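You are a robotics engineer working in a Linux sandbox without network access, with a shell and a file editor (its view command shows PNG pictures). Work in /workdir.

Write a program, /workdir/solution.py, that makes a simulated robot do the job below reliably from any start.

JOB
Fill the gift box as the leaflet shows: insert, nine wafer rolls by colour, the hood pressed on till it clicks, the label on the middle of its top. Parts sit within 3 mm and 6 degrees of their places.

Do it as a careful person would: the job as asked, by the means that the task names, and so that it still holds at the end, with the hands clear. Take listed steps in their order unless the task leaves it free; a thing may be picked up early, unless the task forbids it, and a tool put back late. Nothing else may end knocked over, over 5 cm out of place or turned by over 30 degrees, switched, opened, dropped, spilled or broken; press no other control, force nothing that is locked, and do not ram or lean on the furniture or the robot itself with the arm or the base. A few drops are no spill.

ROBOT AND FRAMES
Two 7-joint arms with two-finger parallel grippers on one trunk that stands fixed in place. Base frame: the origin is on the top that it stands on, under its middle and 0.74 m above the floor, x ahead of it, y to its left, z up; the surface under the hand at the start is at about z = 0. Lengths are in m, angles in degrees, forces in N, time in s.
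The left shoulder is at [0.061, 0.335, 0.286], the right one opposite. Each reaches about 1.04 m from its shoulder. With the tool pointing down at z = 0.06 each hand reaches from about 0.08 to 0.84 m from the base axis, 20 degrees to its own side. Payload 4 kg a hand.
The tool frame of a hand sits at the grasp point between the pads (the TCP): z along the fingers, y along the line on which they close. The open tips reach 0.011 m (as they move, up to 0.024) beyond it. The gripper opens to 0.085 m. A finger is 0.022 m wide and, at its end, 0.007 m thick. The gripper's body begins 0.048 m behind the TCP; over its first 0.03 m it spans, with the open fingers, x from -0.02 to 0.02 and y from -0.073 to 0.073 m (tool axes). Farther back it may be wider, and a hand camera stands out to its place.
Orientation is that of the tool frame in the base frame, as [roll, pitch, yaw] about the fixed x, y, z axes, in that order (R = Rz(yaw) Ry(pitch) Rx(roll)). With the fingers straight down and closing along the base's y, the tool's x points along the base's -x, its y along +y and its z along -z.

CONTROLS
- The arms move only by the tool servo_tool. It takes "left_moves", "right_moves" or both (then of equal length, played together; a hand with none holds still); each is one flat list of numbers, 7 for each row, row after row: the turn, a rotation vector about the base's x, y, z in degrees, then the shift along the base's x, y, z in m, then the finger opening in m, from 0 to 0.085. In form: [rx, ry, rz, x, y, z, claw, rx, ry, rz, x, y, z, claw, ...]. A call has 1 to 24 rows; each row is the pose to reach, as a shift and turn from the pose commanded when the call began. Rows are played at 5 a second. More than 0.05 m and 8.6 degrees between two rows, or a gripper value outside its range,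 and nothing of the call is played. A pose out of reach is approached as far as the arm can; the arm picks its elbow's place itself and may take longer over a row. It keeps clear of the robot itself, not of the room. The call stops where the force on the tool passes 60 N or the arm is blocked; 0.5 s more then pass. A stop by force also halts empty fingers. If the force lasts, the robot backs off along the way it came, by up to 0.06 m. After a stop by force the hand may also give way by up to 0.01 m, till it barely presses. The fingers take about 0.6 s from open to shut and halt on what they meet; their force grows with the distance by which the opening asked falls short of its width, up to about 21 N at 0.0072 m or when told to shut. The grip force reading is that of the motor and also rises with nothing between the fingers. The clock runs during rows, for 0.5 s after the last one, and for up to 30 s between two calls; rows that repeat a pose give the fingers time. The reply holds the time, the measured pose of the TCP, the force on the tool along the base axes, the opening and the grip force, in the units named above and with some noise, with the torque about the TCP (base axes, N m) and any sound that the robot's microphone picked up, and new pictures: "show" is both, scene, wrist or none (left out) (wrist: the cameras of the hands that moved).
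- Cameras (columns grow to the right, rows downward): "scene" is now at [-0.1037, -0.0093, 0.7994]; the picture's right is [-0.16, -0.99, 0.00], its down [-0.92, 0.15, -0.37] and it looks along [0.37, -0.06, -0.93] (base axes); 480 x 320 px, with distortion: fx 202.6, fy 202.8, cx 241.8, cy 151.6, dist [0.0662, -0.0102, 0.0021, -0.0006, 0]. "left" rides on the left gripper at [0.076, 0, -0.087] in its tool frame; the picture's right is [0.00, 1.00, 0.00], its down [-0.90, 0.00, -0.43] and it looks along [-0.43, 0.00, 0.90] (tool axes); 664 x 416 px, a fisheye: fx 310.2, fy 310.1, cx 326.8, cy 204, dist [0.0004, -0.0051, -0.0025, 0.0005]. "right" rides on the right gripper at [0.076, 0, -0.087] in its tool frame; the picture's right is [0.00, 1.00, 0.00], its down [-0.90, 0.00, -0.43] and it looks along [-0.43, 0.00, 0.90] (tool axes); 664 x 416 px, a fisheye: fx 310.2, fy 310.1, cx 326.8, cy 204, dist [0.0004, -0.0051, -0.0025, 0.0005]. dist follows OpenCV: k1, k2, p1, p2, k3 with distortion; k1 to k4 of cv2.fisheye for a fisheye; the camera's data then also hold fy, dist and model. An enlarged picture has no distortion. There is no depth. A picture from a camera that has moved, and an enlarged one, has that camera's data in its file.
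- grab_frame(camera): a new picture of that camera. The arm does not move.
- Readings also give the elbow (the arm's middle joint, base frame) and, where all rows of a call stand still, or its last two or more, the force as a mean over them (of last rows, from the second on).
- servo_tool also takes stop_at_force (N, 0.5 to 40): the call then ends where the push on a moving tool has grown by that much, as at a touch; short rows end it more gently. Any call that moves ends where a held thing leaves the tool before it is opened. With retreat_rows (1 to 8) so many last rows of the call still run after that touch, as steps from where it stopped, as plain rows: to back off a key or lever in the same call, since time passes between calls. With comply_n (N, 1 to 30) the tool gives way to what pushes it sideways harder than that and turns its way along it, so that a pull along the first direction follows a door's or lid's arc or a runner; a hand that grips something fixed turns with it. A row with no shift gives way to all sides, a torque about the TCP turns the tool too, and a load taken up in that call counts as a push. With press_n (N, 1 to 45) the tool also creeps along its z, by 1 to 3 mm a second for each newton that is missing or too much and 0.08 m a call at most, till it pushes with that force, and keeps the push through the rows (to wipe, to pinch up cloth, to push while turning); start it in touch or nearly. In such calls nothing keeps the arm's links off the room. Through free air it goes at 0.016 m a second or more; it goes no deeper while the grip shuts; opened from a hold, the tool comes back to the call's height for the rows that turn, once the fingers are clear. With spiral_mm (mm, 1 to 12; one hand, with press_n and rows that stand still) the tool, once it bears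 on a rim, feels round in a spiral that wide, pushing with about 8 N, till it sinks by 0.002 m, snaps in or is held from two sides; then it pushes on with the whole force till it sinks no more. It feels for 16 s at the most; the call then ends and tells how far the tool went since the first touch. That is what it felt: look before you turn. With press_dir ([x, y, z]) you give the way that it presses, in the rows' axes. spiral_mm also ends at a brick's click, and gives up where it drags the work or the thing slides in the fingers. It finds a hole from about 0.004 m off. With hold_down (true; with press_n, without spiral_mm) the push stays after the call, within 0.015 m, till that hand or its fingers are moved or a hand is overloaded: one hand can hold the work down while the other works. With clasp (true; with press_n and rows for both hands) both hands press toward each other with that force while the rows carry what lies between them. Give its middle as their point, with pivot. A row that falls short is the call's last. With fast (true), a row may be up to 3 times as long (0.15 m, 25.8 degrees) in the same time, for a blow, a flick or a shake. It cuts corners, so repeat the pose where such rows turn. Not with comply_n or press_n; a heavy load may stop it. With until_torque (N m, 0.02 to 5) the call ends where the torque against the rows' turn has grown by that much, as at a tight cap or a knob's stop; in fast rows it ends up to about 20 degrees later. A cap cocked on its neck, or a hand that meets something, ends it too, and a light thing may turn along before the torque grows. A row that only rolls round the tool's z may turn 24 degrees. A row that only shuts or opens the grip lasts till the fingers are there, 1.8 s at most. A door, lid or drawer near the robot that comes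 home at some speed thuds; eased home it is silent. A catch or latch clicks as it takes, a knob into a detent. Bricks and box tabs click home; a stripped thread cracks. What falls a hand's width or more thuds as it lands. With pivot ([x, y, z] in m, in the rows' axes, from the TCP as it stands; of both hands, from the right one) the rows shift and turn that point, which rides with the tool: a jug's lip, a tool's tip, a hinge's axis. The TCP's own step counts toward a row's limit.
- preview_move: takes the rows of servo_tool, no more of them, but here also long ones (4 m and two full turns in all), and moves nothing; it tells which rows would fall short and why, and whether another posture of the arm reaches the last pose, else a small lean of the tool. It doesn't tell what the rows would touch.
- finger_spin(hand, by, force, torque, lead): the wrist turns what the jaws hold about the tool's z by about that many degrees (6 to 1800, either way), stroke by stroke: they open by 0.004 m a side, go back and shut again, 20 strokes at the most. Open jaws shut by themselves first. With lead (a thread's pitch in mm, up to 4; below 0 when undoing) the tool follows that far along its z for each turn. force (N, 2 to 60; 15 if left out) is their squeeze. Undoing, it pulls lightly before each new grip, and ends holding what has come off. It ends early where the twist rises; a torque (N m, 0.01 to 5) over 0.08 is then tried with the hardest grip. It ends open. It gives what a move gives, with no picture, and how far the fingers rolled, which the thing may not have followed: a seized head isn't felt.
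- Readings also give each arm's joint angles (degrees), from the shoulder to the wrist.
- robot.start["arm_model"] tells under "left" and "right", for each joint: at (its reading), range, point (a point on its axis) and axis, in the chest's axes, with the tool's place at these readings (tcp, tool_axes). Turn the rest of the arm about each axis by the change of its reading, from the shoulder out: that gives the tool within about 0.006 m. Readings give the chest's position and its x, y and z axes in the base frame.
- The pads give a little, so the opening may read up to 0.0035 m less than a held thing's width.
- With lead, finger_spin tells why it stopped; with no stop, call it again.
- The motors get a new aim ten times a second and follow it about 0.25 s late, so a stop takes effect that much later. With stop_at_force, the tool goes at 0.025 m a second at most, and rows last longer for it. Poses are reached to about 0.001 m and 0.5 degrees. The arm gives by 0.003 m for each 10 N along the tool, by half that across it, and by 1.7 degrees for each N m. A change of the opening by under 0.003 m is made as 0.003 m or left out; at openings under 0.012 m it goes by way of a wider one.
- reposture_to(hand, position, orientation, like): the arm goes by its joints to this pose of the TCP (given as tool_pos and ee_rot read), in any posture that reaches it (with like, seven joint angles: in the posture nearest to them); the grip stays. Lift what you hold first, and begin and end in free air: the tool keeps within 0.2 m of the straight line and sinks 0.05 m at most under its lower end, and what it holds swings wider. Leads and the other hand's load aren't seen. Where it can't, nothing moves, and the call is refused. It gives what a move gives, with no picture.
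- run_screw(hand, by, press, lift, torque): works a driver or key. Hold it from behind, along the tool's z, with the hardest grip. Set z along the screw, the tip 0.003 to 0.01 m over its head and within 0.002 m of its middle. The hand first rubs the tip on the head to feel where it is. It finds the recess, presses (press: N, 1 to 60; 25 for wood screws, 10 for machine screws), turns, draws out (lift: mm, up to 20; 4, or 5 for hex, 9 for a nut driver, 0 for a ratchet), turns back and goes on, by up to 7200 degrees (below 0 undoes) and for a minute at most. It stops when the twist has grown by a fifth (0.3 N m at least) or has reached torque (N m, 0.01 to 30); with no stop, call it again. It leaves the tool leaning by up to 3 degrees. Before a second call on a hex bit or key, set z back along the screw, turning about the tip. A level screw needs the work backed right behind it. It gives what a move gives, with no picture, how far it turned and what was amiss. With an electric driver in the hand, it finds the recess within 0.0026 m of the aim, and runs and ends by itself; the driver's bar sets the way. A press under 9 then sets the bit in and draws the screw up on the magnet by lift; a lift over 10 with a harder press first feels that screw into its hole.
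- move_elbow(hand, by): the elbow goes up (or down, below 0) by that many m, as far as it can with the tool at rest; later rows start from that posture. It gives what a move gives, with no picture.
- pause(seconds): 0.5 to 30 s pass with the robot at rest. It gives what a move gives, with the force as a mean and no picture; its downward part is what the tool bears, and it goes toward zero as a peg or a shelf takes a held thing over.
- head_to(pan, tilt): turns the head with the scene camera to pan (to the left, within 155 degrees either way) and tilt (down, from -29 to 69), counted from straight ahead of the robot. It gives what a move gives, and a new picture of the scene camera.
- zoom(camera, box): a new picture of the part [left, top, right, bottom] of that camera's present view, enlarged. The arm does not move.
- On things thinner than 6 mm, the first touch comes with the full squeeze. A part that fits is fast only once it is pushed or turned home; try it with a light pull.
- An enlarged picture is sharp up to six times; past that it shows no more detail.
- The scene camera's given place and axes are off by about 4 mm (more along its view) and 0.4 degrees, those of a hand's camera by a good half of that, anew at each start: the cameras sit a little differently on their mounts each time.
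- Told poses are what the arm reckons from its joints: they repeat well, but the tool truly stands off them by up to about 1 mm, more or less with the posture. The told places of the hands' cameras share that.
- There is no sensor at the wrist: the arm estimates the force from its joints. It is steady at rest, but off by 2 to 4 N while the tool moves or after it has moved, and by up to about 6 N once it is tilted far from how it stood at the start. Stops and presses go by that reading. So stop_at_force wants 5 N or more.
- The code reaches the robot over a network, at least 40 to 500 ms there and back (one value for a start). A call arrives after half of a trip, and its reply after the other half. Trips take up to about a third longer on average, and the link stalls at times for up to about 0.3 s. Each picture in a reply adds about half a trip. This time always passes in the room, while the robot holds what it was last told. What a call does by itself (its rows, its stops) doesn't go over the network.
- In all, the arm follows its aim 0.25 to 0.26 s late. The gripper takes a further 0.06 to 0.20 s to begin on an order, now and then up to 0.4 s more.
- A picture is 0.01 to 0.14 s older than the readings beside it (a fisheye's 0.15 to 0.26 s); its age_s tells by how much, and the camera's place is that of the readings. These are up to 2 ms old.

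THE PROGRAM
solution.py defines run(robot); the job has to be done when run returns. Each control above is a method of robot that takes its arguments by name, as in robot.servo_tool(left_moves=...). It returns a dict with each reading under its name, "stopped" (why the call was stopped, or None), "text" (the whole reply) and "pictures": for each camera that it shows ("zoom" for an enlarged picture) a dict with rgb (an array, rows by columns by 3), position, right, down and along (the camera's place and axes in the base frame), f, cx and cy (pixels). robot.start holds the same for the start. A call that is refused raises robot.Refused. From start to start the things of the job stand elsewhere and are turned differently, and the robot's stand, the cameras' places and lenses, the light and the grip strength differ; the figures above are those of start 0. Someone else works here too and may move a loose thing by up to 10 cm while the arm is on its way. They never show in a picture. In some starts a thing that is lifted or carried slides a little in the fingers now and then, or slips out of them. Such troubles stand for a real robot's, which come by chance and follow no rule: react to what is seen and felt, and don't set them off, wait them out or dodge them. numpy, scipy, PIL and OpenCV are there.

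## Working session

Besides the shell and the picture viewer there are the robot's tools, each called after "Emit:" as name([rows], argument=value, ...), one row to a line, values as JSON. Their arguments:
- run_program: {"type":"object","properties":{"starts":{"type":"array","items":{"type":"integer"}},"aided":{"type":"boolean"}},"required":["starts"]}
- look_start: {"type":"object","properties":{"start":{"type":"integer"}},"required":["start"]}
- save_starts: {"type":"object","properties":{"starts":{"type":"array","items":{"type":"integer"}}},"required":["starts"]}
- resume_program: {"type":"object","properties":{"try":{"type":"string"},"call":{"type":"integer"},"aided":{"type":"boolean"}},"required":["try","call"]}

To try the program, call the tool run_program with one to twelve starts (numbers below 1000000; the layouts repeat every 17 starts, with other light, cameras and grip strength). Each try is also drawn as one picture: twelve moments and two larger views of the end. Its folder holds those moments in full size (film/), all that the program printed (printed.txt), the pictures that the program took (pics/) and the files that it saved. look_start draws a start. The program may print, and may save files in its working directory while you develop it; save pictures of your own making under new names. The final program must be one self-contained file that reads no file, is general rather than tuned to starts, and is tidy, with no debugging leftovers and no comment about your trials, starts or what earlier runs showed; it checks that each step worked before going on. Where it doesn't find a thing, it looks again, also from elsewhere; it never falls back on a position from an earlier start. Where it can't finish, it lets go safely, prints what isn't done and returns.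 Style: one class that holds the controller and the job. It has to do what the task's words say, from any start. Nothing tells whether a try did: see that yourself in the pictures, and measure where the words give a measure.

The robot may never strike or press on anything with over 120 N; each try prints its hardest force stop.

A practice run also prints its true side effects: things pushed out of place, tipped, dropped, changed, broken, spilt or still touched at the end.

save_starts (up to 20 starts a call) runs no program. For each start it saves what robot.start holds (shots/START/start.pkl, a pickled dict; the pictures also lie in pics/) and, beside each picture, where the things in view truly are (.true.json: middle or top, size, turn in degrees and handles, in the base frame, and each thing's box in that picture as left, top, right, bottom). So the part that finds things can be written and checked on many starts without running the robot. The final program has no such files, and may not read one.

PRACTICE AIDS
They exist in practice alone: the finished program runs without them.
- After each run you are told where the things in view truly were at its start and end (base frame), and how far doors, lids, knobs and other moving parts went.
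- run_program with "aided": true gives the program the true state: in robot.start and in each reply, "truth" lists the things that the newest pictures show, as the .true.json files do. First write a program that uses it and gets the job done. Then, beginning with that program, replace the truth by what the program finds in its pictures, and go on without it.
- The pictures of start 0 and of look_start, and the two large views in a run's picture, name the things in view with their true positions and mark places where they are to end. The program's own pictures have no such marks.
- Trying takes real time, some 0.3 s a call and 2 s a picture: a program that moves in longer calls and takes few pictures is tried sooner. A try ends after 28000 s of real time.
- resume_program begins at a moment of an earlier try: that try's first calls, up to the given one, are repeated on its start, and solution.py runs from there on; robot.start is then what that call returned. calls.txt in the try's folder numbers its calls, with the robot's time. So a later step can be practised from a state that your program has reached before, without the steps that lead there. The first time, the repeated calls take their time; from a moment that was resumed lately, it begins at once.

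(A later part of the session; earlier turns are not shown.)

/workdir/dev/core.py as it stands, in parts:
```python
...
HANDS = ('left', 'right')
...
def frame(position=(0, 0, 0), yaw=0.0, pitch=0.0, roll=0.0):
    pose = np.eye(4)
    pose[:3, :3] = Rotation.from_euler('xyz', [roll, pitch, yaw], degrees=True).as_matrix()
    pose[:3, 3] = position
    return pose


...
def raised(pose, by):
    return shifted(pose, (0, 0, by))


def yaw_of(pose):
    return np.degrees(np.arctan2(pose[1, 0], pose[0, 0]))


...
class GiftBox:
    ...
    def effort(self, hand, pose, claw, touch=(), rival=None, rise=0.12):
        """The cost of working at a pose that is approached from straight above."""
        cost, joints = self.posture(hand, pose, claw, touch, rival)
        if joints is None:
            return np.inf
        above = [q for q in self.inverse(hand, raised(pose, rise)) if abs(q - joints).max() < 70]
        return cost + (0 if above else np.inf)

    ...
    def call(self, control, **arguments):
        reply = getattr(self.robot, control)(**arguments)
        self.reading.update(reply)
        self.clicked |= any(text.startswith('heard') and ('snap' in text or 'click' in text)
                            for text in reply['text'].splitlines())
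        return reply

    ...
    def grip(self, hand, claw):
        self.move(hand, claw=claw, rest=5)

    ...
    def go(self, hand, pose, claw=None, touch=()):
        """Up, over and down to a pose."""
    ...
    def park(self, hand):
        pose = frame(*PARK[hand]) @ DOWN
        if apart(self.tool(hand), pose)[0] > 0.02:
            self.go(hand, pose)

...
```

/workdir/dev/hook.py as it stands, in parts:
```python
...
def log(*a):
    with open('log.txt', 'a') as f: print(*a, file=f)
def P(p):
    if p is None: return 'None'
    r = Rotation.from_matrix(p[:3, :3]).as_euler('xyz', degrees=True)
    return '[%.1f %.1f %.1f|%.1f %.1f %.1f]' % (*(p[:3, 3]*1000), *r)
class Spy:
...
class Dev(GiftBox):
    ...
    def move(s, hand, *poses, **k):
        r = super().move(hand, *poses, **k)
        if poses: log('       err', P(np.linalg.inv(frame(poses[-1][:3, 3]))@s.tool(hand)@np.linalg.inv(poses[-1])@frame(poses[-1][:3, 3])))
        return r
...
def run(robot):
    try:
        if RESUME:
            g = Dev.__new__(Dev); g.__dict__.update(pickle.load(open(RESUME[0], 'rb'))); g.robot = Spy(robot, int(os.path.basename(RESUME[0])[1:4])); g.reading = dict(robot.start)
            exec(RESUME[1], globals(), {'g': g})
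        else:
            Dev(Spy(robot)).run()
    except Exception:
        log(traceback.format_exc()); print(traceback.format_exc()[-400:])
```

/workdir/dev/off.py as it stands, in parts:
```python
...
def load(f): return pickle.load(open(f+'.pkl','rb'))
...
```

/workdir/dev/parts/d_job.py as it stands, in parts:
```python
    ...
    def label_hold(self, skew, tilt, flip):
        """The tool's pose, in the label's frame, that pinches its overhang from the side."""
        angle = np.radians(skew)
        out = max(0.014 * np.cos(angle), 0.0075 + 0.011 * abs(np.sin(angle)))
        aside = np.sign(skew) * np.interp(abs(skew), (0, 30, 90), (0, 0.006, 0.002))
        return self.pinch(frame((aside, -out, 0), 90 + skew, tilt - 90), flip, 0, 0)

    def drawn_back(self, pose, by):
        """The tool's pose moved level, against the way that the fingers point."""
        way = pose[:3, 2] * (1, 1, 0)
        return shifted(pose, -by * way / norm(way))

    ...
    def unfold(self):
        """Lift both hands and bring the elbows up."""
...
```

```bash
cd /workdir && grep -n "place_label" runs/019_start9/log.txt | head -3; awk '/> place_label/{f=1} f' runs/019_start9/log.txt | cut -c1-230 | head -60
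```

```text
505:> place_label #269 []
537:! place_label: the left hand did not get through: stopped in row 3 (left hand): the held thing left the tool; the commanded pose is now the measured one
> place_label #269 []
> fetch_label #269 []
> plan_label #269 []
< plan_label ['left', 0, 45, -90]
  #270 504s ser l [311.7, -85.2, 150.6] [179.7, -0.1, -27.7] F [0.1, 2.2, 1.0] g 0.0 17.3   
       err [0.1 -0.5 0.4|-0.0 -0.1 0.0]
  #271 505s ser l [311.5, -85.0, 150.5] [179.7, 0.0, -27.7] F [0.0, 2.3, 0.8] g 16.1 0.0   
  #272 506s rep l [310.9, -85.5, 200.7] [179.7, -0.1, -27.8] F [1.7, 0.4, 0.0] g 16.1 0.0 [57, 29, -1, 88, 0, 62, -31]  
  #273 512s rep l [383.9, 28.9, 203.1] [135.2, 0.2, 80.9] F [0.9, -0.8, 0.6] g 16.1 0.1 [66, 16, 0, 131, -96, -37, -41]  
  #274 514s rep l [383.5, 28.4, 152.8] [134.7, 0.1, 80.9] F [0.2, -0.2, 2.0] g 16.1 0.2 [67, 25, 0, 134, -80, -38, -62]  
  #275 515s ser l [383.5, 28.3, 152.8] [135.2, 0.2, 80.9] F [0.7, -0.6, 2.0] g 16.1 0.0   
       err [-0.6 -0.1 0.3|-0.2 0.2 -0.1]
  z276 search block 0.86 [471.5 11.6 0.0|0.0 0.0 -99.0]
  z276 fit block 0.77 [471.8 11.2 0.0|0.0 0.0 -99.1] d [0.3 0.4 0.0|0.0 0.0 -0.1] 
  #277 518s ser l [386.8, 24.7, 63.2] [135.3, -0.3, 81.0] F [-2.6, 0.0, 2.0] g 16.1 0.1   
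       err [-0.1 -0.1 -0.1|0.3 0.2 0.1]
  z278 search block 0.77 [471.8 11.2 0.0|0.0 0.0 -99.1]
  z278 fit block 0.72 [472.4 11.5 0.0|0.0 0.0 -99.4] d [-0.4 0.6 0.0|0.0 0.0 -0.3] 
  #279 520s ser l [416.3, 20.0, 63.0] [134.7, 0.0, 81.0] F [-2.2, 1.2, 4.3] g 16.1 0.1 {'stop_at_force': 10}  
       err [-0.2 -0.1 -0.3|-0.0 -0.3 0.1]
  #280 522s ser l [417.9, 19.4, 67.3] [134.1, 0.1, 81.0] F [-0.2, 1.9, 10.0] g 0.4 13.8   
  #281 525s ser l [415.6, 20.2, 94.6] [135.8, 0.2, 81.0] F [-0.5, -0.1, 1.5] g 0.4 14.0   
       err [-0.9 0.1 -3.7|-0.1 0.8 0.1]
  #282 527s ser l [414.6, 20.6, 170.6] [135.8, 0.2, 81.0] F [-0.8, -0.9, -0.1] g 0.4 14.2   
       err [-1.0 0.4 0.3|-0.0 0.0 0.0]
  #283 530s rep l [414.4, 20.9, 290.8] [136.0, 0.1, 81.0] F [0.6, 1.1, 0.2] g 0.4 13.3 [61, 8, -1, 119, -120, -40, -7]  
  #284 REFUSED reposture_to it found no way there; nothing moved
  #285 534s rep l [439.7, -128.3, 261.4] [129.8, 0.1, 23.7] F [-0.9, -0.2, 0.2] g 0.4 14.1 [40, 20, 0, 113, -94, 20, 22]  
  #286 538s rep l [327.9, -54.7, 282.7] [110.1, 0.1, -27.7] F [1.5, -0.9, -0.4] g 0.4 13.9 [16, 33, -1, 109, -69, 79, 51]  
  #287 539s rep l [331.0, -54.9, 175.9] [107.8, -0.7, -27.6] F [4.9, 2.4, 28.2] g 4.8 18.3 [15, 48, -2, 111, -73, 75, 69]  
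  #288 541s ser l [329.6, -54.8, 169.7] [111.0, 0.1, -27.8] F [1.6, 0.4, 1.9] g 0.0 17.1  STOP stopped in row 3 (left hand): the held thing left the tool; the commanded pose is now the measured one ['stopped in row 3 (left hand): 
       err [1.9 -0.1 6.9|0.9 -0.4 0.0]
! place_label: the left hand did not get through: stopped in row 3 (left hand): the held thing left the tool; the commanded pose is now the measured one
> let_go #288 []
  #289 543s ser l [329.7, -54.7, 170.0] [111.2, 0.2, -27.8] F [2.7, 1.4, 2.2] g 10.3 0.1   
> survey #289 []
  HEARD reposture_to ['heard'] ['heard: thud']
  #290 548s rep l [269.7, 510.2, 359.8] [-179.9, -0.1, 40.1] F [-1.2, -0.6, 1.9] g 9.9 0.0 [-36, -5, 4, 101, 0, 83, 0]  ['heard: thud']
  #291 549s ser l [270.1, 509.9, 359.7] [-179.9, 0.0, 40.0] F [-1.1, -0.6, 1.8] g 9.9 0.0   
       err [0.1 -0.1 -0.3|0.1 0.1 0.0]
  z293 search insert 0.13 [152.5 -186.0 4.0|0.0 0.0 -57.0]
  z296 search insert 0.14 [152.5 -186.0 4.0|0.0 0.0 -56.0]
  z293 search rack 0.90 [313.0 -315.0 0.0|0.0 0.0 -90.0]
  z297 search rack 0.92 [313.0 -315.0 0.0|0.0 0.0 -89.0]
  z293 search block 0.58 [172.0 -204.0 0.0|0.0 0.0 84.0]
  z298 search block 0.58 [170.5 -203.8 0.0|0.0 0.0 82.0]
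  z300 search insert 0.13 [151.0 -186.0 4.0|0.0 0.0 -54.0]
  z303 search insert 0.13 [150.1 -184.8 4.0|0.0 0.0 -58.0]
  z305 search insert 0.12 [154.0 -187.5 4.0|0.0 0.0 -57.0]
  z308 search insert 0.14 [155.3 -186.7 4.0|0.0 0.0 -56.0]
! survey: not found: insert
> let_go #308 []
  #309 566s ser l [270.1, 509.9, 359.8] [-179.9, -0.1, 40.0] F [-1.1, -0.6, 1.8] g 20.0 0.1   
> survey #309 []
  z311 search insert 0.13 [152.5 -186.0 4.0|0.0 0.0 -57.0]
  z314 search insert 0.14 [152.5 -186.0 4.0|0.0 0.0 -56.0]
  z311 search rack 0.90 [313.0 -315.0 0.0|0.0 0.0 -90.0]
  z315 search rack 0.92 [313.0 -315.0 0.0|0.0 0.0 -89.0]
  z311 search block 0.58 [172.0 -204.0 0.0|0.0 0.0 84.0]
  z316 search block 0.58 [170.5 -203.8 0.0|0.0 0.0 82.0]
```

```bash
cd /workdir && ls runs/ && ls runs/008_start0 && cut -c1-250 runs/008_start0/log.txt | head -60
```

```text
002_start1
003_start0
004_start17
004_start18
004_start19
004_start20
004_start21
004_start22
004_start23
004_start24
004_start25
004_start26
004_start27
004_start28
005_start25
006_start1
007_start1
008_start0
009_start0
010_start0
011_start0
012_start0
013_start1
013_start9
014_start2
015_start8
015_start9
016_start10
017_start1
018_start1
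019_start16
019_start9
a_l.pkl
a_l.png
a_r.pkl
a_r.png
b_l.pkl
b_l.png
b_r.pkl
b_r.png
c_l.pkl
c_l.png
c_r.pkl
c_r.png
calls.txt
d_l.pkl
d_l.png
d_r.pkl
d_r.png
e_l.pkl
e_l.png
e_r.pkl
e_r.png
film
film.png
log.txt
pics
printed.txt
solution.py
go left [0.3335 0.1766 0.1685] like [  15.1    3.3    0.   139.7  -37.1   23.9 -107.6] got [17.9, 3.3, 3.1, 139.5, -37.1, 24.4, -107.3] [0.3341, 0.1767, 0.1689] [-180.0, 22.3, 124.8] dt 13.1 None
[array([ 69.91127852,  63.73775789,   0.        , 133.61280158,
       -31.10304421, -80.67555969,  80.29702424]), array([ 69.91127852,  63.73775789,   0.        , 133.61280158,
       148.89695579,  80.67555969, -99.70297576])] [array([ 69.91127852,  63.73775789,   0.        , 133.61280158,
       -31.09368485, -80.6627801 , -99.70449324]), array([ 69.91127852,  63.73775789,   0.        , 133.61280158,
       148.90631515,  80.6627801 ,  80.29550676])]
go right [0.3222 0.0746 0.2058] like [ 81.7  31.3   0.  144.7 -47.1 -63.2 -86.8] got [81.9, 31.5, 0.1, 144.7, -47.1, -63.4, -87.1] [0.3221, 0.0748, 0.2056] [-113.9, 0.1, -54.0] dt 7.5 None
pre 27.3 [0.3226, 0.0746, 0.0557] [-113.9, 0.0, -54.1] F [-2.9, 0.5, 1.6] T [-0.13, 0.19, -0.2] gap 0.0248 0.1 None []
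in 29.4 [0.3523, 0.0956, 0.0559] [-114.0, 0.0, -54.1] F [-4.8, -0.3, 0.0] T [-0.04, -0.09, -0.29] gap 0.0252 0.6 None []
a [{'name': 'gift label', 'centre': [0.376, 0.118, 0.046], 'size': [0.048, 0.048, 0.0], 'yaw': -92.0, 'tilt': 0, 'foot_top_z': [0.046, 0.047]}]
shut 32.5 [0.3517, 0.0964, 0.0576] [-113.6, 0.1, -54.1] F [-2.8, -1.8, 2.2] T [0.31, -0.17, -0.17] gap 0.002 15.0 None ['left_mean force: [-0.9, -1.1, 1.26]', 'right_mean force: [-3.3, -1.51, 1.83]']
b [{'name': 'gift label', 'centre': [0.38, 0.12, 0.048], 'size': [0.048, 0.048, 0.0], 'yaw': -92.0, 'tilt': 0, 'foot_top_z': [0.044, 0.052]}]
up 34.9 [0.3518, 0.096, 0.0661] [-113.9, 0.0, -54.1] F [-2.2, 1.1, -0.2] T [0.12, -0.17, -0.51] gap 0.0003 13.8 None []
c [{'name': 'gift label', 'centre': [0.379, 0.119, 0.053], 'size': [0.048, 0.048, 0.0], 'yaw': -90.0, 'tilt': 22, 'foot_top_z': [0.046, 0.06]}]
up 37.9 [0.3515, 0.096, 0.0859] [-114.0, 0.0, -54.1] F [-2.2, 0.6, -1.0] T [0.17, 0.02, -0.64] gap 0.0003 14.2 None []
d [{'name': 'gift label', 'centre': [0.378, 0.118, 0.069], 'size': [0.048, 0.048, 0.0], 'yaw': -90.0, 'tilt': 24, 'foot_top_z': [0.059, 0.079]}]
up 40.7 [0.3516, 0.0957, 0.1157] [-114.0, 0.0, -54.1] F [-2.0, 1.3, -0.2] T [-0.05, 0.16, -0.64] gap 0.0003 13.7 None []
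e [{'name': 'gift label', 'centre': [0.378, 0.118, 0.099], 'size': [0.048, 0.048, 0.0], 'yaw': -91.0, 'tilt': 24, 'foot_top_z': [0.089, 0.109]}]
```

```bash
cd /workdir && cat dev/build.py dev/sim.py dev/p4.py dev/rp.py; python - <<'E'
import pickle
d=pickle.load(open('runs/019_start9/z278.pkl','rb'))
for t in d['truth']: print(str(t)[:330])
E
```

```text
import sys
s=''.join(open('dev/parts/%s.py'%n).read() for n in ('a_head','b_motion','c_vision','d_job'))
open('dev/core.py','w').write(s)
if len(sys.argv)>1:
    s+=open('dev/hook.py').read()
    if len(sys.argv)>3: s=s.replace('RESUME = None','RESUME = %r'%((sys.argv[2],open(sys.argv[3]).read() if sys.argv[3].endswith('.py') else sys.argv[3]),))
open('solution.py','w').write(s); compile(s,'solution.py','exec')
"""offline planner harness"""
import pickle, json, glob, time, sys
exec(open('dev/core.py').read())
np.set_printoptions(precision=3, suppress=True, linewidth=190)
NAMES={'gift box base':'base','holed insert':'insert','clear hood':'hood','roll rack':'rack','label block':'block','leaflet':'leaflet'}
class R:
    class Refused(Exception): pass
def layout(i):
    r=R(); r.start=pickle.load(open('shots/%d/start.pkl'%i,'rb')); g=GiftBox(r)
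    for f in glob.glob('shots/%d/pics/*.true.json'%i):
        T=json.load(open(f)); T=T['things'] if isinstance(T,dict) else T
        for t in T:
            if t['name'] in NAMES: g.at[NAMES[t['name']]]=frame([*t['centre'][:2],0],t['yaw'])
    g.stock=['pink','pink','green','pink','chocolate','green','pink','chocolate','green']
    return g
def setq(g,hand,q):
    T=g.forward(hand,q)[1]; g.reading[hand+'_joint angles']=list(q); g.reading[hand+'_tool_pos']=list(T[:3,3]); g.reading[hand+'_ee_rot']=list(Rotation.from_matrix(T[:3,:3]).as_euler('xyz',degrees=True))
def parked(g):
    for h in HANDS: setq(g,h,g.inverse(h,frame(PARK[h][0],PARK[h][1])@DOWN)[0])
def lean_of(hold): return -round(np.degrees(np.arctan2(hold[2,0],-hold[2,2])))
exec(open('dev/sim.py').read())
for i in (0,1,2,3,4,5,6,7,8,9,10,12,13,14,15,16):
    g=layout(i); parked(g); g.stock=[]; g.filled=set(range(9)); g.at['insert']=g.seat('insert',0); g.at['hood']=g.seat('hood',0)
    label=g.at['block']@frame(LABEL_ON_BLOCK); out=''
    for hand in HANDS:
        row=''
        for skew in range(-90,91,15):
            got='.'
            for tilt in (20,26,32,38,45,52,60,68):
                if min(max(g.effort(hand,g.drawn_back(label@g.label_hold(skew,tilt,flip),by),.016,('block',)) for by in (0,.015)) for flip in (90,-90))<70: got=tilt; break
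            row+='%3s'%got
        out+=' | '+hand[0]+row
    print('%2d'%i,out,'| blk',(g.at['block'][:2,3]*100).round(),round(yaw_of(g.at['block'])),'base',(g.at['base'][:2,3]*100).round(),round(yaw_of(g.at['base']))%180,flush=True)
"""replay harness: rebuild a shot + controller state from a run's zNNN.pkl"""
import pickle, sys, time, re, glob
exec(open('dev/core.py').read())
_h=open('dev/hook.py').read(); exec(_h[_h.index('def P(p)'):_h.index('class Spy')]); exec(_h[_h.index('def overlay'):_h.index('def state')])
np.set_printoptions(precision=3, suppress=True, linewidth=190)
class R:
    class Refused(Exception): pass
def shot_of(run,n):
    d=pickle.load(open('%s/z%03d.pkl'%(run,n),'rb')); r=R(); r.start=pickle.load(open('shots/0/start.pkl','rb')); g=GiftBox(r)
    g.reading.update(d['reading']); g.trim=d['trim']; g.table_tone=d['tone']; g.at=d['at']; g.filled=d['filled']; g.mount=d['mount']; g.truth=d['truth']
    for k in ('done','stock','claw','load'):
        if k in d: setattr(g,k,d[k])
    pic=dict(d['pic'],rgb=cv2.imread('%s/z%03d.png'%(run,n))[...,::-1].copy()); c=d['camera']
    s=g.develop(c,pic,None); s.rgb=pic['rgb']
    if c!='scene': g.hide(s,moved(g.tool(c),g.hand_balls(g.reading[c+'_finger_gap'])[:FINGERS]))
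    return g,s
def parse(t):
    v=[float(x) for x in re.findall(r'-?\d+\.?\d*',t)]; return frame(np.array(v[:3])/1000,v[5],v[4],v[3])
def fits(run,name):
    for l in open(run+'/log.txt'):
        m=re.match(r'  z(\d+) fit (%s) ([\d.]+) (\[.*?\]) d (\[.*?\])'%name,l)
        if m: yield int(m[1]),m[2],float(m[3]),parse(m[4]),parse(m[4])@np.linalg.inv(parse(m[5]))
{'name': 'gift box base', 'centre': [0.312, -0.085, 0.01], 'size': [0.173, 0.06, 0.02], 'yaw': -28.0, 'tilt': 0, 'foot_top_z': [0.0, 0.02]}
{'name': 'holed insert', 'centre': [0.312, -0.085, 0.019], 'size': [0.16, 0.047, 0.03], 'yaw': 152.0, 'tilt': 0, 'foot_top_z': [0.004, 0.034]}
{'name': 'pink wafer roll', 'centre': [0.262, -0.045, 0.047], 'size': [0.016, 0.016, 0.085], 'yaw': -43.0, 'tilt': 0, 'foot_top_z': [0.004, 0.089]}
{'name': 'pink wafer roll', 'centre': [0.32, -0.103, 0.047], 'size': [0.016, 0.016, 0.085], 'yaw': -57.0, 'tilt': 0, 'foot_top_z': [0.004, 0.089]}
{'name': 'pink wafer roll', 'centre': [0.292, -0.089, 0.047], 'size': [0.016, 0.016, 0.085], 'yaw': -43.0, 'tilt': 0, 'foot_top_z': [0.004, 0.089]}
{'name': 'pink wafer roll', 'centre': [0.375, -0.105, 0.047], 'size': [0.016, 0.016, 0.085], 'yaw': -73.0, 'tilt': 0, 'foot_top_z': [0.004, 0.089]}
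{'name': 'chocolate wafer roll', 'centre': [0.29, -0.059, 0.047], 'size': [0.016, 0.016, 0.085], 'yaw': -43.0, 'tilt': 0, 'foot_top_z': [0.004, 0.089]}
{'name': 'chocolate wafer roll', 'centre': [0.346, -0.089, 0.047], 'size': [0.016, 0.016, 0.085], 'yaw': -43.0, 'tilt': 0, 'foot_top_z': [0.004, 0.089]}
{'name': 'green wafer roll', 'centre': [0.319, -0.074, 0.047], 'size': [0.016, 0.016, 0.085], 'yaw': -48.0, 'tilt': 0, 'foot_top_z': [0.004, 0.089]}
{'name': 'green wafer roll', 'centre': [0.349, -0.118, 0.047], 'size': [0.016, 0.016, 0.085], 'yaw': -45.0, 'tilt': 0, 'foot_top_z': [0.004, 0.089]}
{'name': 'green wafer roll', 'centre': [0.264, -0.073, 0.047], 'size': [0.016, 0.016, 0.085], 'yaw': -43.0, 'tilt': 0, 'foot_top_z': [0.004, 0.089]}
{'name': 'gift label', 'centre': [0.448, 0.015, 0.046], 'size': [0.048, 0.048, 0.0], 'yaw': -99.0, 'tilt': 0, 'foot_top_z': [0.046, 0.047]}
{'name': 'clear hood', 'centre': [0.312, -0.085, 0.053], 'size': [0.173, 0.06, 0.086], 'yaw': -28.0, 'tilt': 0, 'foot_top_z': [0.01, 0.096]}
{'name': 'label block', 'centre': [0.474, 0.011, 0.023], 'size': [0.07, 0.06, 0.046], 'yaw': -99.0, 'tilt': 0, 'foot_top_z': [0.0, 0.046]}
{'name': 'leaflet', 'centre': [0.644, -0.021, 0.133], 'size': [0.42, 0.193, 0.265], 'yaw': -90.0, 'tilt': 0, 'foot_top_z': [0.0, 0.265]}
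{'name': 'roll rack', 'centre': [0.315, -0.32, 0.015], 'size': [0.16, 0.15, 0.03], 'yaw': -90.0, 'tilt': 0, 'foot_top_z': [0.0, 0.03]}
```

```bash
cd /workdir
python - <<'E'
s=open('dev/build.py').read()
s=s.replace("    if len(sys.argv)>3:","    if sys.argv[1]=='exp': s=s.replace('EXP = None','EXP = %r'%open(sys.argv[2]).read())\n    if len(sys.argv)>3:")
open('dev/build.py','w').write(s)
h=open('dev/hook.py').read()
h=h.replace("RESUME = None\n","""RESUME = None
EXP = None
NAMES={'gift box base':'base','holed insert':'insert','clear hood':'hood','roll rack':'rack','label block':'block','leaflet':'leaflet'}
def from_truth(g, T):
    for t in T:
        if t['name'] in NAMES: g.at[NAMES[t['name']]] = frame([*t['centre'][:2], 0], t['yaw'])
def truth(g, tag, *names, cam='scene'):
    T = g.robot.grab_frame(camera=cam)['truth']
    log('  T', tag, ' | '.join('%s %s yaw %s tilt %s z %s' % (t['name'][-5:], [round(v*1000) for v in t['centre']], t['yaw'], t['tilt'], [round(v*1000) for v in t['foot_top_z']]) for t in T if any(n in t['name'] for n in names)))
    return T
""")
h=h.replace("        else:\n            Dev(Spy(robot)).run()","        elif EXP:\n            g = Dev(Spy(robot)); globals().update(g=g, K=int(os.getcwd().split('start')[-1].split('_')[0].split('/')[0]) if 'start' in os.getcwd() else os.getcwd()); exec(EXP, globals())\n        else:\n            Dev(Spy(robot)).run()")
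open('dev/hook.py','w').write(h)
E
cat > dev/e1.py <<'E'
log('cwd', os.getcwd(), K)
V = {43:(0,45,0,'up'), 60:(0,45,1,'up'), 77:(0,24,1,'up'), 94:(0,45,1,'arc'), 111:(50,24,0,'up'), 128:(90,20,0,'up')}
skew, tilt, comp, way = V.get(K, (0,45,1,'up'))
log('VARIANT', skew, tilt, comp, way)
g.unfold()
g.call('head_to', pan=0, tilt=60)
from_truth(g, g.robot.start['truth']); 
for h in HANDS: g.park(h)
T = truth(g, 'start', 'label'); from_truth(g, T)
lab = [t for t in T if t['name']=='gift label'][0]
label = frame((*lab['centre'][:2], .0463), yaw_of(g.at['block']))
opts = [(g.effort(h, label@g.label_hold(skew, tilt, f), .016, ('block',)), h, f) for h in HANDS for f in (90,-90)]
log(opts); _, hand, flip = min(opts)
hold = g.label_hold(skew, tilt, flip)
if comp: hold = frame((0,-.008,0), roll=-tilt)@frame((0,.008,0))@g.label_hold(skew, 0, flip)
grasp = label@hold
log(P(grasp), P(label@g.label_hold(skew, tilt, flip)))
g.go(hand, g.drawn_back(grasp, .03), .016)
g.move(hand, grasp, step=.005, stop_at_force=10)
g.grip(hand, 0)
truth(g, 'shut', 'label')
for up in (3, 6, 10, 15, 20, 30, 45):
    p = raised(grasp, up/1000)
    if way == 'arc': p = g.drawn_back(p, -up/1000*np.tan(np.radians(tilt/2)))
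    g.move(hand, p, step=.002)
    truth(g, 'up %d' % up, 'label')
E
python dev/build.py exp dev/e1.py
```

```text
(no output)
```

Emit:
run_program(starts=[43,60,77,94,111,128], aided=true)

```text
start 43: the program ran to its end; ended at 55 s after 29 calls; force stops 0; side effects: gift label block tipped; gift label is still touched; picture: runs/020_start43/film.png
truly, at the start (base frame, m): gift box base middle [0.311, -0.084, 0.01], turned -28.0 degrees; holed insert middle [0.245, 0.183, 0.015], turned 78.0 degrees; pink wafer roll middle [0.265, -0.268, 0.048], turned -90.0 degrees; pink wafer roll middle [0.265, -0.32, 0.048], turned -90.0 degrees; pink wafer roll middle [0.265, -0.372, 0.048], turned -90.0 degrees; pink wafer roll middle [0.315, -0.268, 0.048], turned -90.0 degrees; chocolate wafer roll middle [0.315, -0.32, 0.048], turned -90.0 degrees; chocolate wafer roll middle [0.315, -0.372, 0.048], turned -90.0 degrees; green wafer roll middle [0.365, -0.268, 0.048], turned -90.0 degrees; green wafer roll middle [0.365, -0.32, 0.048], turned -90.0 degrees; green wafer roll middle [0.365, -0.372, 0.048], turned -90.0 degrees; gift label middle [0.448, 0.015, 0.046], turned -99.0 degrees; clear hood middle [0.35, 0.142, 0.043], turned -99.0 degrees; leaflet middle [0.644, -0.021, 0.133], turned -90.0 degrees; label block middle [0.474, 0.011, 0.023], turned -99.0 degrees; roll rack middle [0.315, -0.32, 0.015], turned -90.0 degrees
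truly, at the end (base frame, m): gift box base middle [0.311, -0.084, 0.01], turned -28.0 degrees; holed insert middle [0.245, 0.183, 0.015], turned 78.0 degrees; pink wafer roll middle [0.265, -0.268, 0.048], turned -90.0 degrees; pink wafer roll middle [0.265, -0.32, 0.048], turned -90.0 degrees; pink wafer roll middle [0.265, -0.372, 0.048], turned -90.0 degrees; pink wafer roll middle [0.315, -0.268, 0.048], turned -90.0 degrees; chocolate wafer roll middle [0.315, -0.32, 0.048], turned -90.0 degrees; chocolate wafer roll middle [0.315, -0.372, 0.048], turned -90.0 degrees; green wafer roll middle [0.365, -0.268, 0.048], turned -90.0 degrees; green wafer roll middle [0.365, -0.32, 0.048], turned -90.0 degrees; green wafer roll middle [0.365, -0.372, 0.048], turned -90.0 degrees; gift label middle [0.443, 0.015, 0.079], turned -100.0 degrees; clear hood middle [0.35, 0.142, 0.043], turned -99.0 degrees; label block middle [0.44, 0.016, 0.045], turned -100.0 degrees; leaflet middle [0.644, -0.021, 0.133], turned -90.0 degrees; roll rack middle [0.315, -0.32, 0.015], turned -90.0 degrees

start 60: the program ran to its end; ended at 50 s after 29 calls; force stops 0; side effects: gift label block tipped; gift label is still touched; picture: runs/020_start60/film.png
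truly, at the start (base frame, m): gift box base middle [0.311, -0.085, 0.01], turned -28.0 degrees; holed insert middle [0.245, 0.183, 0.015], turned 78.0 degrees; pink wafer roll middle [0.265, -0.268, 0.048], turned -90.0 degrees; pink wafer roll middle [0.265, -0.32, 0.048], turned -90.0 degrees; pink wafer roll middle [0.265, -0.372, 0.048], turned -90.0 degrees; pink wafer roll middle [0.315, -0.268, 0.048], turned -90.0 degrees; chocolate wafer roll middle [0.315, -0.32, 0.048], turned -90.0 degrees; chocolate wafer roll middle [0.315, -0.372, 0.048], turned -90.0 degrees; green wafer roll middle [0.365, -0.268, 0.048], turned -90.0 degrees; green wafer roll middle [0.365, -0.32, 0.048], turned -90.0 degrees; green wafer roll middle [0.365, -0.372, 0.048], turned -90.0 degrees; gift label middle [0.448, 0.015, 0.046], turned -100.0 degrees; clear hood middle [0.35, 0.142, 0.043], turned -99.0 degrees; label block middle [0.474, 0.011, 0.023], turned -100.0 degrees; leaflet middle [0.644, -0.022, 0.133], turned -90.0 degrees; roll rack middle [0.315, -0.32, 0.015], turned -90.0 degrees
truly, at the end (base frame, m): gift box base middle [0.311, -0.085, 0.01], turned -28.0 degrees; holed insert middle [0.245, 0.183, 0.015], turned 78.0 degrees; pink wafer roll middle [0.265, -0.268, 0.048], turned -90.0 degrees; pink wafer roll middle [0.265, -0.32, 0.048], turned -90.0 degrees; pink wafer roll middle [0.265, -0.372, 0.048], turned -90.0 degrees; pink wafer roll middle [0.315, -0.268, 0.048], turned -90.0 degrees; chocolate wafer roll middle [0.315, -0.32, 0.048], turned -90.0 degrees; chocolate wafer roll middle [0.315, -0.372, 0.048], turned -90.0 degrees; green wafer roll middle [0.365, -0.268, 0.048], turned -90.0 degrees; green wafer roll middle [0.365, -0.32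, 0.048], turned -90.0 degrees; green wafer roll middle [0.365, -0.372, 0.048], turned -90.0 degrees; gift label middle [0.447, 0.015, 0.079], turned -100.0 degrees; clear hood middle [0.35, 0.142, 0.043], turned -99.0 degrees; label block middle [0.443, 0.016, 0.045], turned -100.0 degrees; leaflet middle [0.644, -0.022, 0.133], turned -90.0 degrees; roll rack middle [0.315, -0.32, 0.015], turned -90.0 degrees

start 77: the program ran to its end; ended at 56 s after 31 calls; force stops 0; side effects: gift label block tipped; gift label is still touched; picture: runs/020_start77/film.png
truly, at the start (base frame, m): gift box base middle [0.311, -0.084, 0.01], turned -28.0 degrees; holed insert middle [0.245, 0.183, 0.015], turned 78.0 degrees; pink wafer roll middle [0.265, -0.268, 0.048], turned -90.0 degrees; pink wafer roll middle [0.265, -0.32, 0.048], turned -90.0 degrees; pink wafer roll middle [0.265, -0.372, 0.048], turned -90.0 degrees; pink wafer roll middle [0.315, -0.268, 0.048], turned -90.0 degrees; chocolate wafer roll middle [0.315, -0.32, 0.048], turned -90.0 degrees; chocolate wafer roll middle [0.315, -0.372, 0.048], turned -90.0 degrees; green wafer roll middle [0.365, -0.268, 0.048], turned -90.0 degrees; green wafer roll middle [0.365, -0.32, 0.048], turned -90.0 degrees; green wafer roll middle [0.365, -0.372, 0.048], turned -90.0 degrees; gift label middle [0.448, 0.015, 0.046], turned -99.0 degrees; clear hood middle [0.35, 0.142, 0.043], turned -99.0 degrees; label block middle [0.474, 0.011, 0.023], turned -99.0 degrees; leaflet middle [0.644, -0.021, 0.133], turned -90.0 degrees; roll rack middle [0.315, -0.32, 0.015], turned -90.0 degrees
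truly, at the end (base frame, m): gift box base middle [0.311, -0.084, 0.01], turned -28.0 degrees; holed insert middle [0.245, 0.183, 0.015], turned 78.0 degrees; pink wafer roll middle [0.265, -0.268, 0.048], turned -90.0 degrees; pink wafer roll middle [0.265, -0.32, 0.048], turned -90.0 degrees; pink wafer roll middle [0.265, -0.372, 0.048], turned -90.0 degrees; pink wafer roll middle [0.315, -0.268, 0.048], turned -90.0 degrees; chocolate wafer roll middle [0.315, -0.32, 0.048], turned -90.0 degrees; chocolate wafer roll middle [0.315, -0.372, 0.048], turned -90.0 degrees; green wafer roll middle [0.365, -0.268, 0.048], turned -90.0 degrees; green wafer roll middle [0.365, -0.32, 0.048], turned -90.0 degrees; green wafer roll middle [0.365, -0.372, 0.048], turned -90.0 degrees; gift label middle [0.445, 0.015, 0.079], turned -100.0 degrees; clear hood middle [0.378, 0.138, 0.043], turned -96.0 degrees; label block middle [0.442, 0.015, 0.048], turned -100.0 degrees; leaflet middle [0.644, -0.021, 0.133], turned -90.0 degrees; roll rack middle [0.315, -0.32, 0.015], turned -90.0 degrees

start 94: the program ran to its end; ended at 62 s after 29 calls; force stops 0; side effects: gift label block tipped; gift label is still touched; picture: runs/020_start94/film.png
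truly, at the start (base frame, m): gift box base middle [0.311, -0.084, 0.01], turned -28.0 degrees; holed insert middle [0.245, 0.183, 0.015], turned 78.0 degrees; pink wafer roll middle [0.265, -0.268, 0.048], turned -90.0 degrees; pink wafer roll middle [0.265, -0.32, 0.048], turned -90.0 degrees; pink wafer roll middle [0.265, -0.372, 0.048], turned -90.0 degrees; pink wafer roll middle [0.315, -0.268, 0.048], turned -90.0 degrees; chocolate wafer roll middle [0.315, -0.32, 0.048], turned -90.0 degrees; chocolate wafer roll middle [0.315, -0.372, 0.048], turned -90.0 degrees; green wafer roll middle [0.365, -0.268, 0.048], turned -90.0 degrees; green wafer roll middle [0.365, -0.32, 0.048], turned -90.0 degrees; green wafer roll middle [0.365, -0.372, 0.048], turned -90.0 degrees; gift label middle [0.448, 0.015, 0.046], turned -99.0 degrees; clear hood middle [0.35, 0.142, 0.043], turned -99.0 degrees; label block middle [0.474, 0.011, 0.023], turned -99.0 degrees; leaflet middle [0.644, -0.021, 0.133], turned -90.0 degrees; roll rack middle [0.315, -0.32, 0.015], turned -90.0 degrees
truly, at the end (base frame, m): gift box base middle [0.311, -0.084, 0.01], turned -28.0 degrees; holed insert middle [0.245, 0.183, 0.015], turned 78.0 degrees; pink wafer roll middle [0.265, -0.268, 0.048], turned -90.0 degrees; pink wafer roll middle [0.265, -0.32, 0.048], turned -90.0 degrees; pink wafer roll middle [0.265, -0.372, 0.048], turned -90.0 degrees; pink wafer roll middle [0.315, -0.268, 0.048], turned -90.0 degrees; chocolate wafer roll middle [0.315, -0.32, 0.048], turned -90.0 degrees; chocolate wafer roll middle [0.315, -0.372, 0.048], turned -90.0 degrees; green wafer roll middle [0.365, -0.268, 0.048], turned -90.0 degrees; green wafer roll middle [0.365, -0.32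, 0.048], turned -90.0 degrees; green wafer roll middle [0.365, -0.372, 0.048], turned -90.0 degrees; gift label middle [0.463, 0.012, 0.082], turned -99.0 degrees; clear hood middle [0.35, 0.142, 0.043], turned -99.0 degrees; label block middle [0.46, 0.013, 0.048], turned -99.0 degrees; leaflet middle [0.644, -0.021, 0.133], turned -90.0 degrees; roll rack middle [0.315, -0.32, 0.015], turned -90.0 degrees

start 111: the program ran to its end; ended at 52 s after 29 calls; force stops 0; side effects: gift label is still touched; picture: runs/020_start111/film.png
truly, at the start (base frame, m): gift box base middle [0.311, -0.084, 0.01], turned -28.0 degrees; holed insert middle [0.245, 0.183, 0.015], turned 78.0 degrees; pink wafer roll middle [0.265, -0.268, 0.048], turned -90.0 degrees; pink wafer roll middle [0.265, -0.32, 0.048], turned -90.0 degrees; pink wafer roll middle [0.265, -0.372, 0.048], turned -90.0 degrees; pink wafer roll middle [0.315, -0.268, 0.048], turned -90.0 degrees; chocolate wafer roll middle [0.315, -0.32, 0.048], turned -90.0 degrees; chocolate wafer roll middle [0.315, -0.372, 0.048], turned -90.0 degrees; green wafer roll middle [0.365, -0.268, 0.048], turned -90.0 degrees; green wafer roll middle [0.365, -0.32, 0.048], turned -90.0 degrees; green wafer roll middle [0.365, -0.372, 0.048], turned -90.0 degrees; gift label middle [0.448, 0.015, 0.046], turned -99.0 degrees; clear hood middle [0.35, 0.142, 0.043], turned -99.0 degrees; leaflet middle [0.644, -0.021, 0.133], turned -90.0 degrees; label block middle [0.474, 0.011, 0.023], turned -99.0 degrees; roll rack middle [0.315, -0.32, 0.015], turned -90.0 degrees
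truly, at the end (base frame, m): gift box base middle [0.311, -0.084, 0.01], turned -28.0 degrees; holed insert middle [0.245, 0.183, 0.015], turned 78.0 degrees; pink wafer roll middle [0.265, -0.268, 0.048], turned -90.0 degrees; pink wafer roll middle [0.265, -0.32, 0.048], turned -90.0 degrees; pink wafer roll middle [0.265, -0.372, 0.048], turned -90.0 degrees; pink wafer roll middle [0.315, -0.268, 0.048], turned -90.0 degrees; chocolate wafer roll middle [0.315, -0.32, 0.048], turned -90.0 degrees; chocolate wafer roll middle [0.315, -0.372, 0.048], turned -90.0 degrees; green wafer roll middle [0.365, -0.268, 0.048], turned -90.0 degrees; green wafer roll middle [0.365, -0.32, 0.048], turned -90.0 degrees; green wafer roll middle [0.365, -0.372, 0.048], turned -90.0 degrees; gift label middle [0.449, 0.014, 0.089], turned -93.0 degrees; clear hood middle [0.35, 0.142, 0.043], turned -99.0 degrees; label block middle [0.475, 0.011, 0.023], turned -99.0 degrees; leaflet middle [0.644, -0.021, 0.133], turned -90.0 degrees; roll rack middle [0.315, -0.32, 0.015], turned -90.0 degrees

start 128: the program ran to its end; ended at 27 s after 10 calls; force stops 0; side effects: none; picture: runs/020_start128/film.png
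truly, at the start (base frame, m): gift box base middle [0.311, -0.085, 0.01], turned -28.0 degrees; holed insert middle [0.245, 0.183, 0.015], turned 78.0 degrees; pink wafer roll middle [0.265, -0.268, 0.048], turned -90.0 degrees; pink wafer roll middle [0.265, -0.32, 0.048], turned -90.0 degrees; pink wafer roll middle [0.265, -0.372, 0.048], turned -90.0 degrees; pink wafer roll middle [0.315, -0.268, 0.048], turned -90.0 degrees; chocolate wafer roll middle [0.315, -0.32, 0.048], turned -90.0 degrees; chocolate wafer roll middle [0.315, -0.372, 0.048], turned -90.0 degrees; green wafer roll middle [0.365, -0.268, 0.048], turned -90.0 degrees; green wafer roll middle [0.365, -0.32, 0.048], turned -90.0 degrees; green wafer roll middle [0.365, -0.372, 0.048], turned -90.0 degrees; gift label middle [0.448, 0.015, 0.046], turned -100.0 degrees; clear hood middle [0.35, 0.142, 0.043], turned -99.0 degrees; leaflet middle [0.644, -0.022, 0.133], turned -90.0 degrees; label block middle [0.474, 0.011, 0.023], turned -100.0 degrees; roll rack middle [0.315, -0.32, 0.015], turned -90.0 degrees
truly, at the end (base frame, m): gift box base middle [0.311, -0.085, 0.01], turned -28.0 degrees; holed insert middle [0.245, 0.183, 0.015], turned 78.0 degrees; pink wafer roll middle [0.265, -0.268, 0.048], turned -90.0 degrees; pink wafer roll middle [0.265, -0.32, 0.048], turned -90.0 degrees; pink wafer roll middle [0.265, -0.372, 0.048], turned -90.0 degrees; pink wafer roll middle [0.315, -0.268, 0.048], turned -90.0 degrees; chocolate wafer roll middle [0.315, -0.32, 0.048], turned -90.0 degrees; chocolate wafer roll middle [0.315, -0.372, 0.048], turned -90.0 degrees; green wafer roll middle [0.365, -0.268, 0.048], turned -90.0 degrees; green wafer roll middle [0.365, -0.32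, 0.048], turned -90.0 degrees; green wafer roll middle [0.365, -0.372, 0.048], turned -90.0 degrees; gift label middle [0.448, 0.015, 0.046], turned -100.0 degrees; clear hood middle [0.35, 0.142, 0.043], turned -99.0 degrees; tea towel middle [0.274, 0.469, 0.023], its own corners [[0.337, 0.571, 0.034], [0.222, 0.553, 0.001], [0.267, 0.422, 0.058], [0.371, 0.406, 0.005]], 26% lying open; roll rack middle [0.315, -0.32, 0.015], turned -90.0 degrees
                                     ~~~~^^^^^^^^^^^^^^^^
  File "<string>", line 18, in <module>
  File "solution.py", line 424, in go
    self.travel(hand, self.aloft(hand, pose, claw), joints)
    ~~~~~~~~~~~^^^^^^^^^^^^^^^^^^^^^^^^^^^^^^^^^^^^^^^^^^^^
  File "solution.py", line 411, in travel
    raise RuntimeError(f'the {hand} arm has no free way')
RuntimeError: the right arm has no free way
```

```bash
cd /workdir && for k in 43 60 77 111; do echo == $k; awk '/VARIANT/{print} /stop_at_force/{f=1} f' runs/020_start$k/log.txt | grep -v err | cut -c1-200 | sed 's/ser [lr] //' | head -19; done
```

```text
== 43
VARIANT 0 45 0 up
  #13 38s [417.1, 20.0, 63.6] [-135.0, 0.0, -99.0] F [-1.7, -3.1, 1.4] g 16.0 0.0 {'stop_at_force': 10}  
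  #14 40s [418.9, 19.1, 68.8] [-134.1, -0.1, -98.9] F [-1.6, -1.2, 9.7] g 0.4 29.7   
  T shut label [452, 15, 49] yaw -99.0 tilt 1 z [41, 57] | block [476, 11, 23] yaw -99.0 tilt 1 z [0, 47]
  #16 42s [417.5, 19.2, 68.5] [-134.5, -0.1, -98.7] F [-1.5, -0.3, 16.3] g 0.8 30.4   
  T up 3 label [451, 15, 49] yaw -99.0 tilt 3 z [41, 57] | block [475, 11, 24] yaw -99.0 tilt 3 z [0, 48]
  #18 43s [417.1, 19.5, 68.8] [-135.3, -0.2, -99.0] F [-1.7, -2.4, 13.5] g 0.4 29.7   
  T up 6 label [450, 15, 49] yaw -99.0 tilt 4 z [41, 57] | block [475, 11, 25] yaw -99.0 tilt 4 z [0, 50]
  #20 45s [416.6, 19.4, 68.8] [-135.6, 0.0, -99.1] F [-0.1, -4.5, 7.3] g 0.4 29.9   
  T up 10 label [449, 15, 49] yaw -99.0 tilt 5 z [41, 57] | block [474, 11, 25] yaw -99.0 tilt 5 z [0, 51]
  #22 47s [416.1, 21.9, 74.3] [-135.7, 0.3, -99.0] F [-0.8, -1.2, 0.5] g 0.4 29.6   
  T up 15 label [449, 18, 55] yaw -99.0 tilt 4 z [46, 63] | block [470, 14, 25] yaw -99.0 tilt 4 z [0, 50]
  #24 49s [417.3, 19.4, 84.0] [-134.7, 0.3, -99.1] F [-0.9, -2.2, 0.5] g 0.4 29.5   
  T up 20 label [449, 15, 63] yaw -99.0 tilt 15 z [53, 73] | block [466, 12, 30] yaw -99.0 tilt 15 z [0, 60]
  #26 52s [417.6, 19.6, 94.2] [-135.1, -0.2, -99.1] F [-0.8, -2.2, 0.9] g 0.4 29.6   
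  T up 30 label [448, 15, 69] yaw -100.0 tilt 28 z [56, 83] | block [459, 13, 35] yaw -100.0 tilt 28 z [0, 69]
  #28 54s [417.9, 19.6, 109.1] [-135.2, -0.2, -99.1] F [-1.6, -2.1, -2.6] g 0.4 30.2   
  T up 45 label [444, 15, 79] yaw -100.0 tilt 56 z [59, 98] | block [440, 16, 45] yaw -100.0 tilt 56 z [7, 83]
== 60
VARIANT 0 45 1 up
  #13 35s [419.0, 20.4, 68.1] [135.0, 0.0, 80.0] F [-1.8, -0.3, 0.2] g 16.4 0.1 {'stop_at_force': 10}  
  #14 37s [419.9, 20.2, 69.3] [134.7, -0.1, 80.1] F [0.0, -0.2, 2.9] g 0.8 24.3   
  T shut label [456, 14, 49] yaw -101.0 tilt 0 z [42, 56] | block [480, 9, 23] yaw -101.0 tilt 0 z [0, 46]
  #16 38s [419.1, 20.1, 69.1] [135.0, -0.1, 80.1] F [0.1, -0.3, 2.4] g 0.8 23.8   
  T up 3 label [455, 14, 49] yaw -101.0 tilt 1 z [42, 56] | block [480, 10, 23] yaw -101.0 tilt 1 z [0, 46]
  #18 40s [419.1, 20.1, 72.9] [135.1, 0.3, 80.0] F [-0.9, 0.4, -0.2] g 0.4 24.1   
  T up 6 label [454, 14, 51] yaw -100.0 tilt 1 z [42, 59] | block [477, 10, 24] yaw -100.0 tilt 1 z [0, 47]
  #20 42s [418.9, 20.3, 77.0] [135.2, -0.2, 80.0] F [-0.7, 0.0, -0.3] g 0.4 24.0   
  T up 10 label [454, 15, 55] yaw -100.0 tilt 5 z [46, 64] | block [475, 11, 25] yaw -100.0 tilt 5 z [0, 51]
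  #22 43s [419.0, 20.2, 82.2] [135.1, 0.3, 80.0] F [-0.6, -0.5, -0.5] g 0.4 24.2   
  T up 15 label [454, 14, 60] yaw -100.0 tilt 10 z [51, 69] | block [473, 10, 28] yaw -100.0 tilt 10 z [0, 56]
  #24 45s [418.5, 20.0, 86.9] [134.9, -0.1, 79.9] F [-0.4, 0.3, -0.4] g 0.4 23.5   
  T up 20 label [453, 15, 63] yaw -100.0 tilt 15 z [53, 74] | block [470, 11, 30] yaw -100.0 tilt 15 z [0, 60]
  #26 47s [418.4, 20.4, 97.4] [134.9, -0.1, 79.9] F [-1.1, 0.1, -0.3] g 0.4 24.0   
  T up 30 label [451, 15, 70] yaw -100.0 tilt 30 z [56, 84] | block [461, 13, 35] yaw -100.0 tilt 30 z [0, 70]
  #28 50s [418.8, 19.8, 112.2] [134.9, -0.1, 79.9] F [-1.5, -0.4, -0.7] g 0.4 24.2   
  T up 45 label [447, 15, 79] yaw -100.0 tilt 56 z [60, 99] | block [443, 16, 45] yaw -100.0 tilt 56 z [8, 83]
== 77
VARIANT 0 24 1 up
  #15 41s [411.7, 21.1, 60.6] [114.3, -0.4, 81.5] F [-3.6, 0.9, 8.5] g 16.0 0.1 {'stop_at_force': 10}  
  #16 43s [411.4, 20.8, 60.2] [114.6, -0.2, 81.4] F [-4.1, -0.3, 9.8] g 0.5 18.5   
  T shut label [450, 15, 48] yaw -99.0 tilt 0 z [43, 53] | block [475, 11, 23] yaw -99.0 tilt 0 z [0, 46]
  #18 44s [413.1, 20.5, 60.9] [113.9, -0.3, 81.2] F [-2.5, 0.2, 9.2] g 0.5 18.5   
  T up 3 label [452, 15, 50] yaw -100.0 tilt 1 z [45, 55] | block [477, 10, 23] yaw -100.0 tilt 1 z [0, 47]
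  #20 46s [413.0, 19.9, 62.8] [113.8, 0.5, 81.0] F [-3.6, 0.6, 7.7] g 0.5 18.2   
  T up 6 label [452, 14, 51] yaw -100.0 tilt 3 z [46, 56] | block [476, 9, 25] yaw -100.0 tilt 3 z [0, 49]
  #22 48s [413.8, 20.3, 68.1] [113.2, 1.0, 80.5] F [-1.6, 1.1, 1.0] g 0.5 19.0   
  T up 10 label [453, 14, 56] yaw -101.0 tilt 8 z [50, 62] | block [474, 9, 27] yaw -101.0 tilt 8 z [0, 55]
  #24 49s [413.7, 20.3, 73.3] [113.9, 0.0, 81.0] F [-1.4, 0.5, 1.4] g 0.5 18.7   
  T up 15 label [452, 15, 59] yaw -100.0 tilt 13 z [52, 67] | block [471, 11, 29] yaw -100.0 tilt 13 z [0, 58]
  #26 51s [413.8, 20.5, 78.2] [113.9, -0.1, 81.0] F [-1.2, 1.0, 0.5] g 0.5 19.0   
  T up 20 label [452, 14, 63] yaw -100.0 tilt 19 z [54, 72] | block [468, 11, 31] yaw -100.0 tilt 19 z [0, 63]
  #28 53s [414.3, 20.6, 88.4] [114.0, -0.1, 81.0] F [-2.2, 1.4, 0.3] g 0.5 19.0   
  T up 30 label [450, 15, 69] yaw -100.0 tilt 35 z [56, 82] | block [459, 13, 36] yaw -100.0 tilt 35 z [0, 72]
  #30 56s [413.0, 20.0, 103.2] [114.0, 0.0, 81.0] F [-0.3, 1.5, -0.2] g 0.5 18.6   
  T up 45 label [445, 15, 80] yaw -100.0 tilt 55 z [63, 96] | block [444, 15, 48] yaw -100.0 tilt 55 z [10, 86]
== 111
VARIANT 50 24 0 up
  #13 36s [415.0, -1.3, 56.0] [-114.2, -0.4, -49.0] F [1.2, -2.3, -2.1] g 15.9 0.1 {'stop_at_force': 10}  
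  #14 38s [415.0, -1.5, 56.2] [-114.4, -0.1, -49.0] F [1.9, -1.8, -1.8] g 0.4 15.1   
  T shut label [443, 18, 48] yaw -96.0 tilt 55 z [27, 70] | block [475, 11, 23] yaw -99.0 tilt 0 z [0, 46]
  #16 40s [414.9, -1.5, 58.8] [-113.7, 0.0, -49.0] F [1.4, -1.7, -1.7] g 0.4 15.7   
  T up 3 label [444, 18, 51] yaw -97.0 tilt 49 z [31, 71] | block [475, 11, 23] yaw -99.0 tilt 0 z [0, 46]
  #18 41s [415.0, -1.6, 62.0] [-114.1, 0.0, -49.1] F [2.3, -1.5, -2.5] g 0.4 15.8   
  T up 6 label [445, 17, 53] yaw -96.0 tilt 45 z [35, 72] | block [475, 11, 23] yaw -99.0 tilt 0 z [0, 46]
  #20 43s [415.0, -1.5, 66.0] [-114.2, 0.0, -49.1] F [2.6, -1.6, -2.9] g 0.4 15.9   
  T up 10 label [446, 17, 57] yaw -96.0 tilt 40 z [40, 74] | block [475, 11, 23] yaw -99.0 tilt 0 z [0, 46]
  #22 45s [415.3, -1.6, 71.0] [-114.2, 0.0, -49.1] F [2.4, -1.5, -2.5] g 0.4 16.0   
  T up 15 label [447, 16, 61] yaw -95.0 tilt 35 z [46, 76] | block [475, 11, 23] yaw -99.0 tilt 0 z [0, 46]
  #24 46s [415.1, -1.4, 75.3] [-113.5, 0.0, -48.6] F [2.2, -0.6, -2.0] g 0.4 16.1   
  T up 20 label [448, 16, 66] yaw -94.0 tilt 30 z [53, 79] | block [475, 11, 23] yaw -99.0 tilt 0 z [0, 46]
  #26 49s [415.0, -1.6, 85.6] [-114.2, -0.1, -49.1] F [1.2, -0.5, -2.6] g 0.4 15.3   
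  T up 30 label [449, 15, 75] yaw -94.0 tilt 24 z [65, 85] | block [475, 11, 23] yaw -99.0 tilt 0 z [0, 46]
  #28 51s [415.1, -1.5, 101.0] [-114.2, -0.1, -49.1] F [1.1, -0.9, -1.9] g 0.4 16.0   
  T up 45 label [449, 14, 89] yaw -93.0 tilt 18 z [80, 97] | block [475, 11, 23] yaw -99.0 tilt 0 z [0, 46]
```

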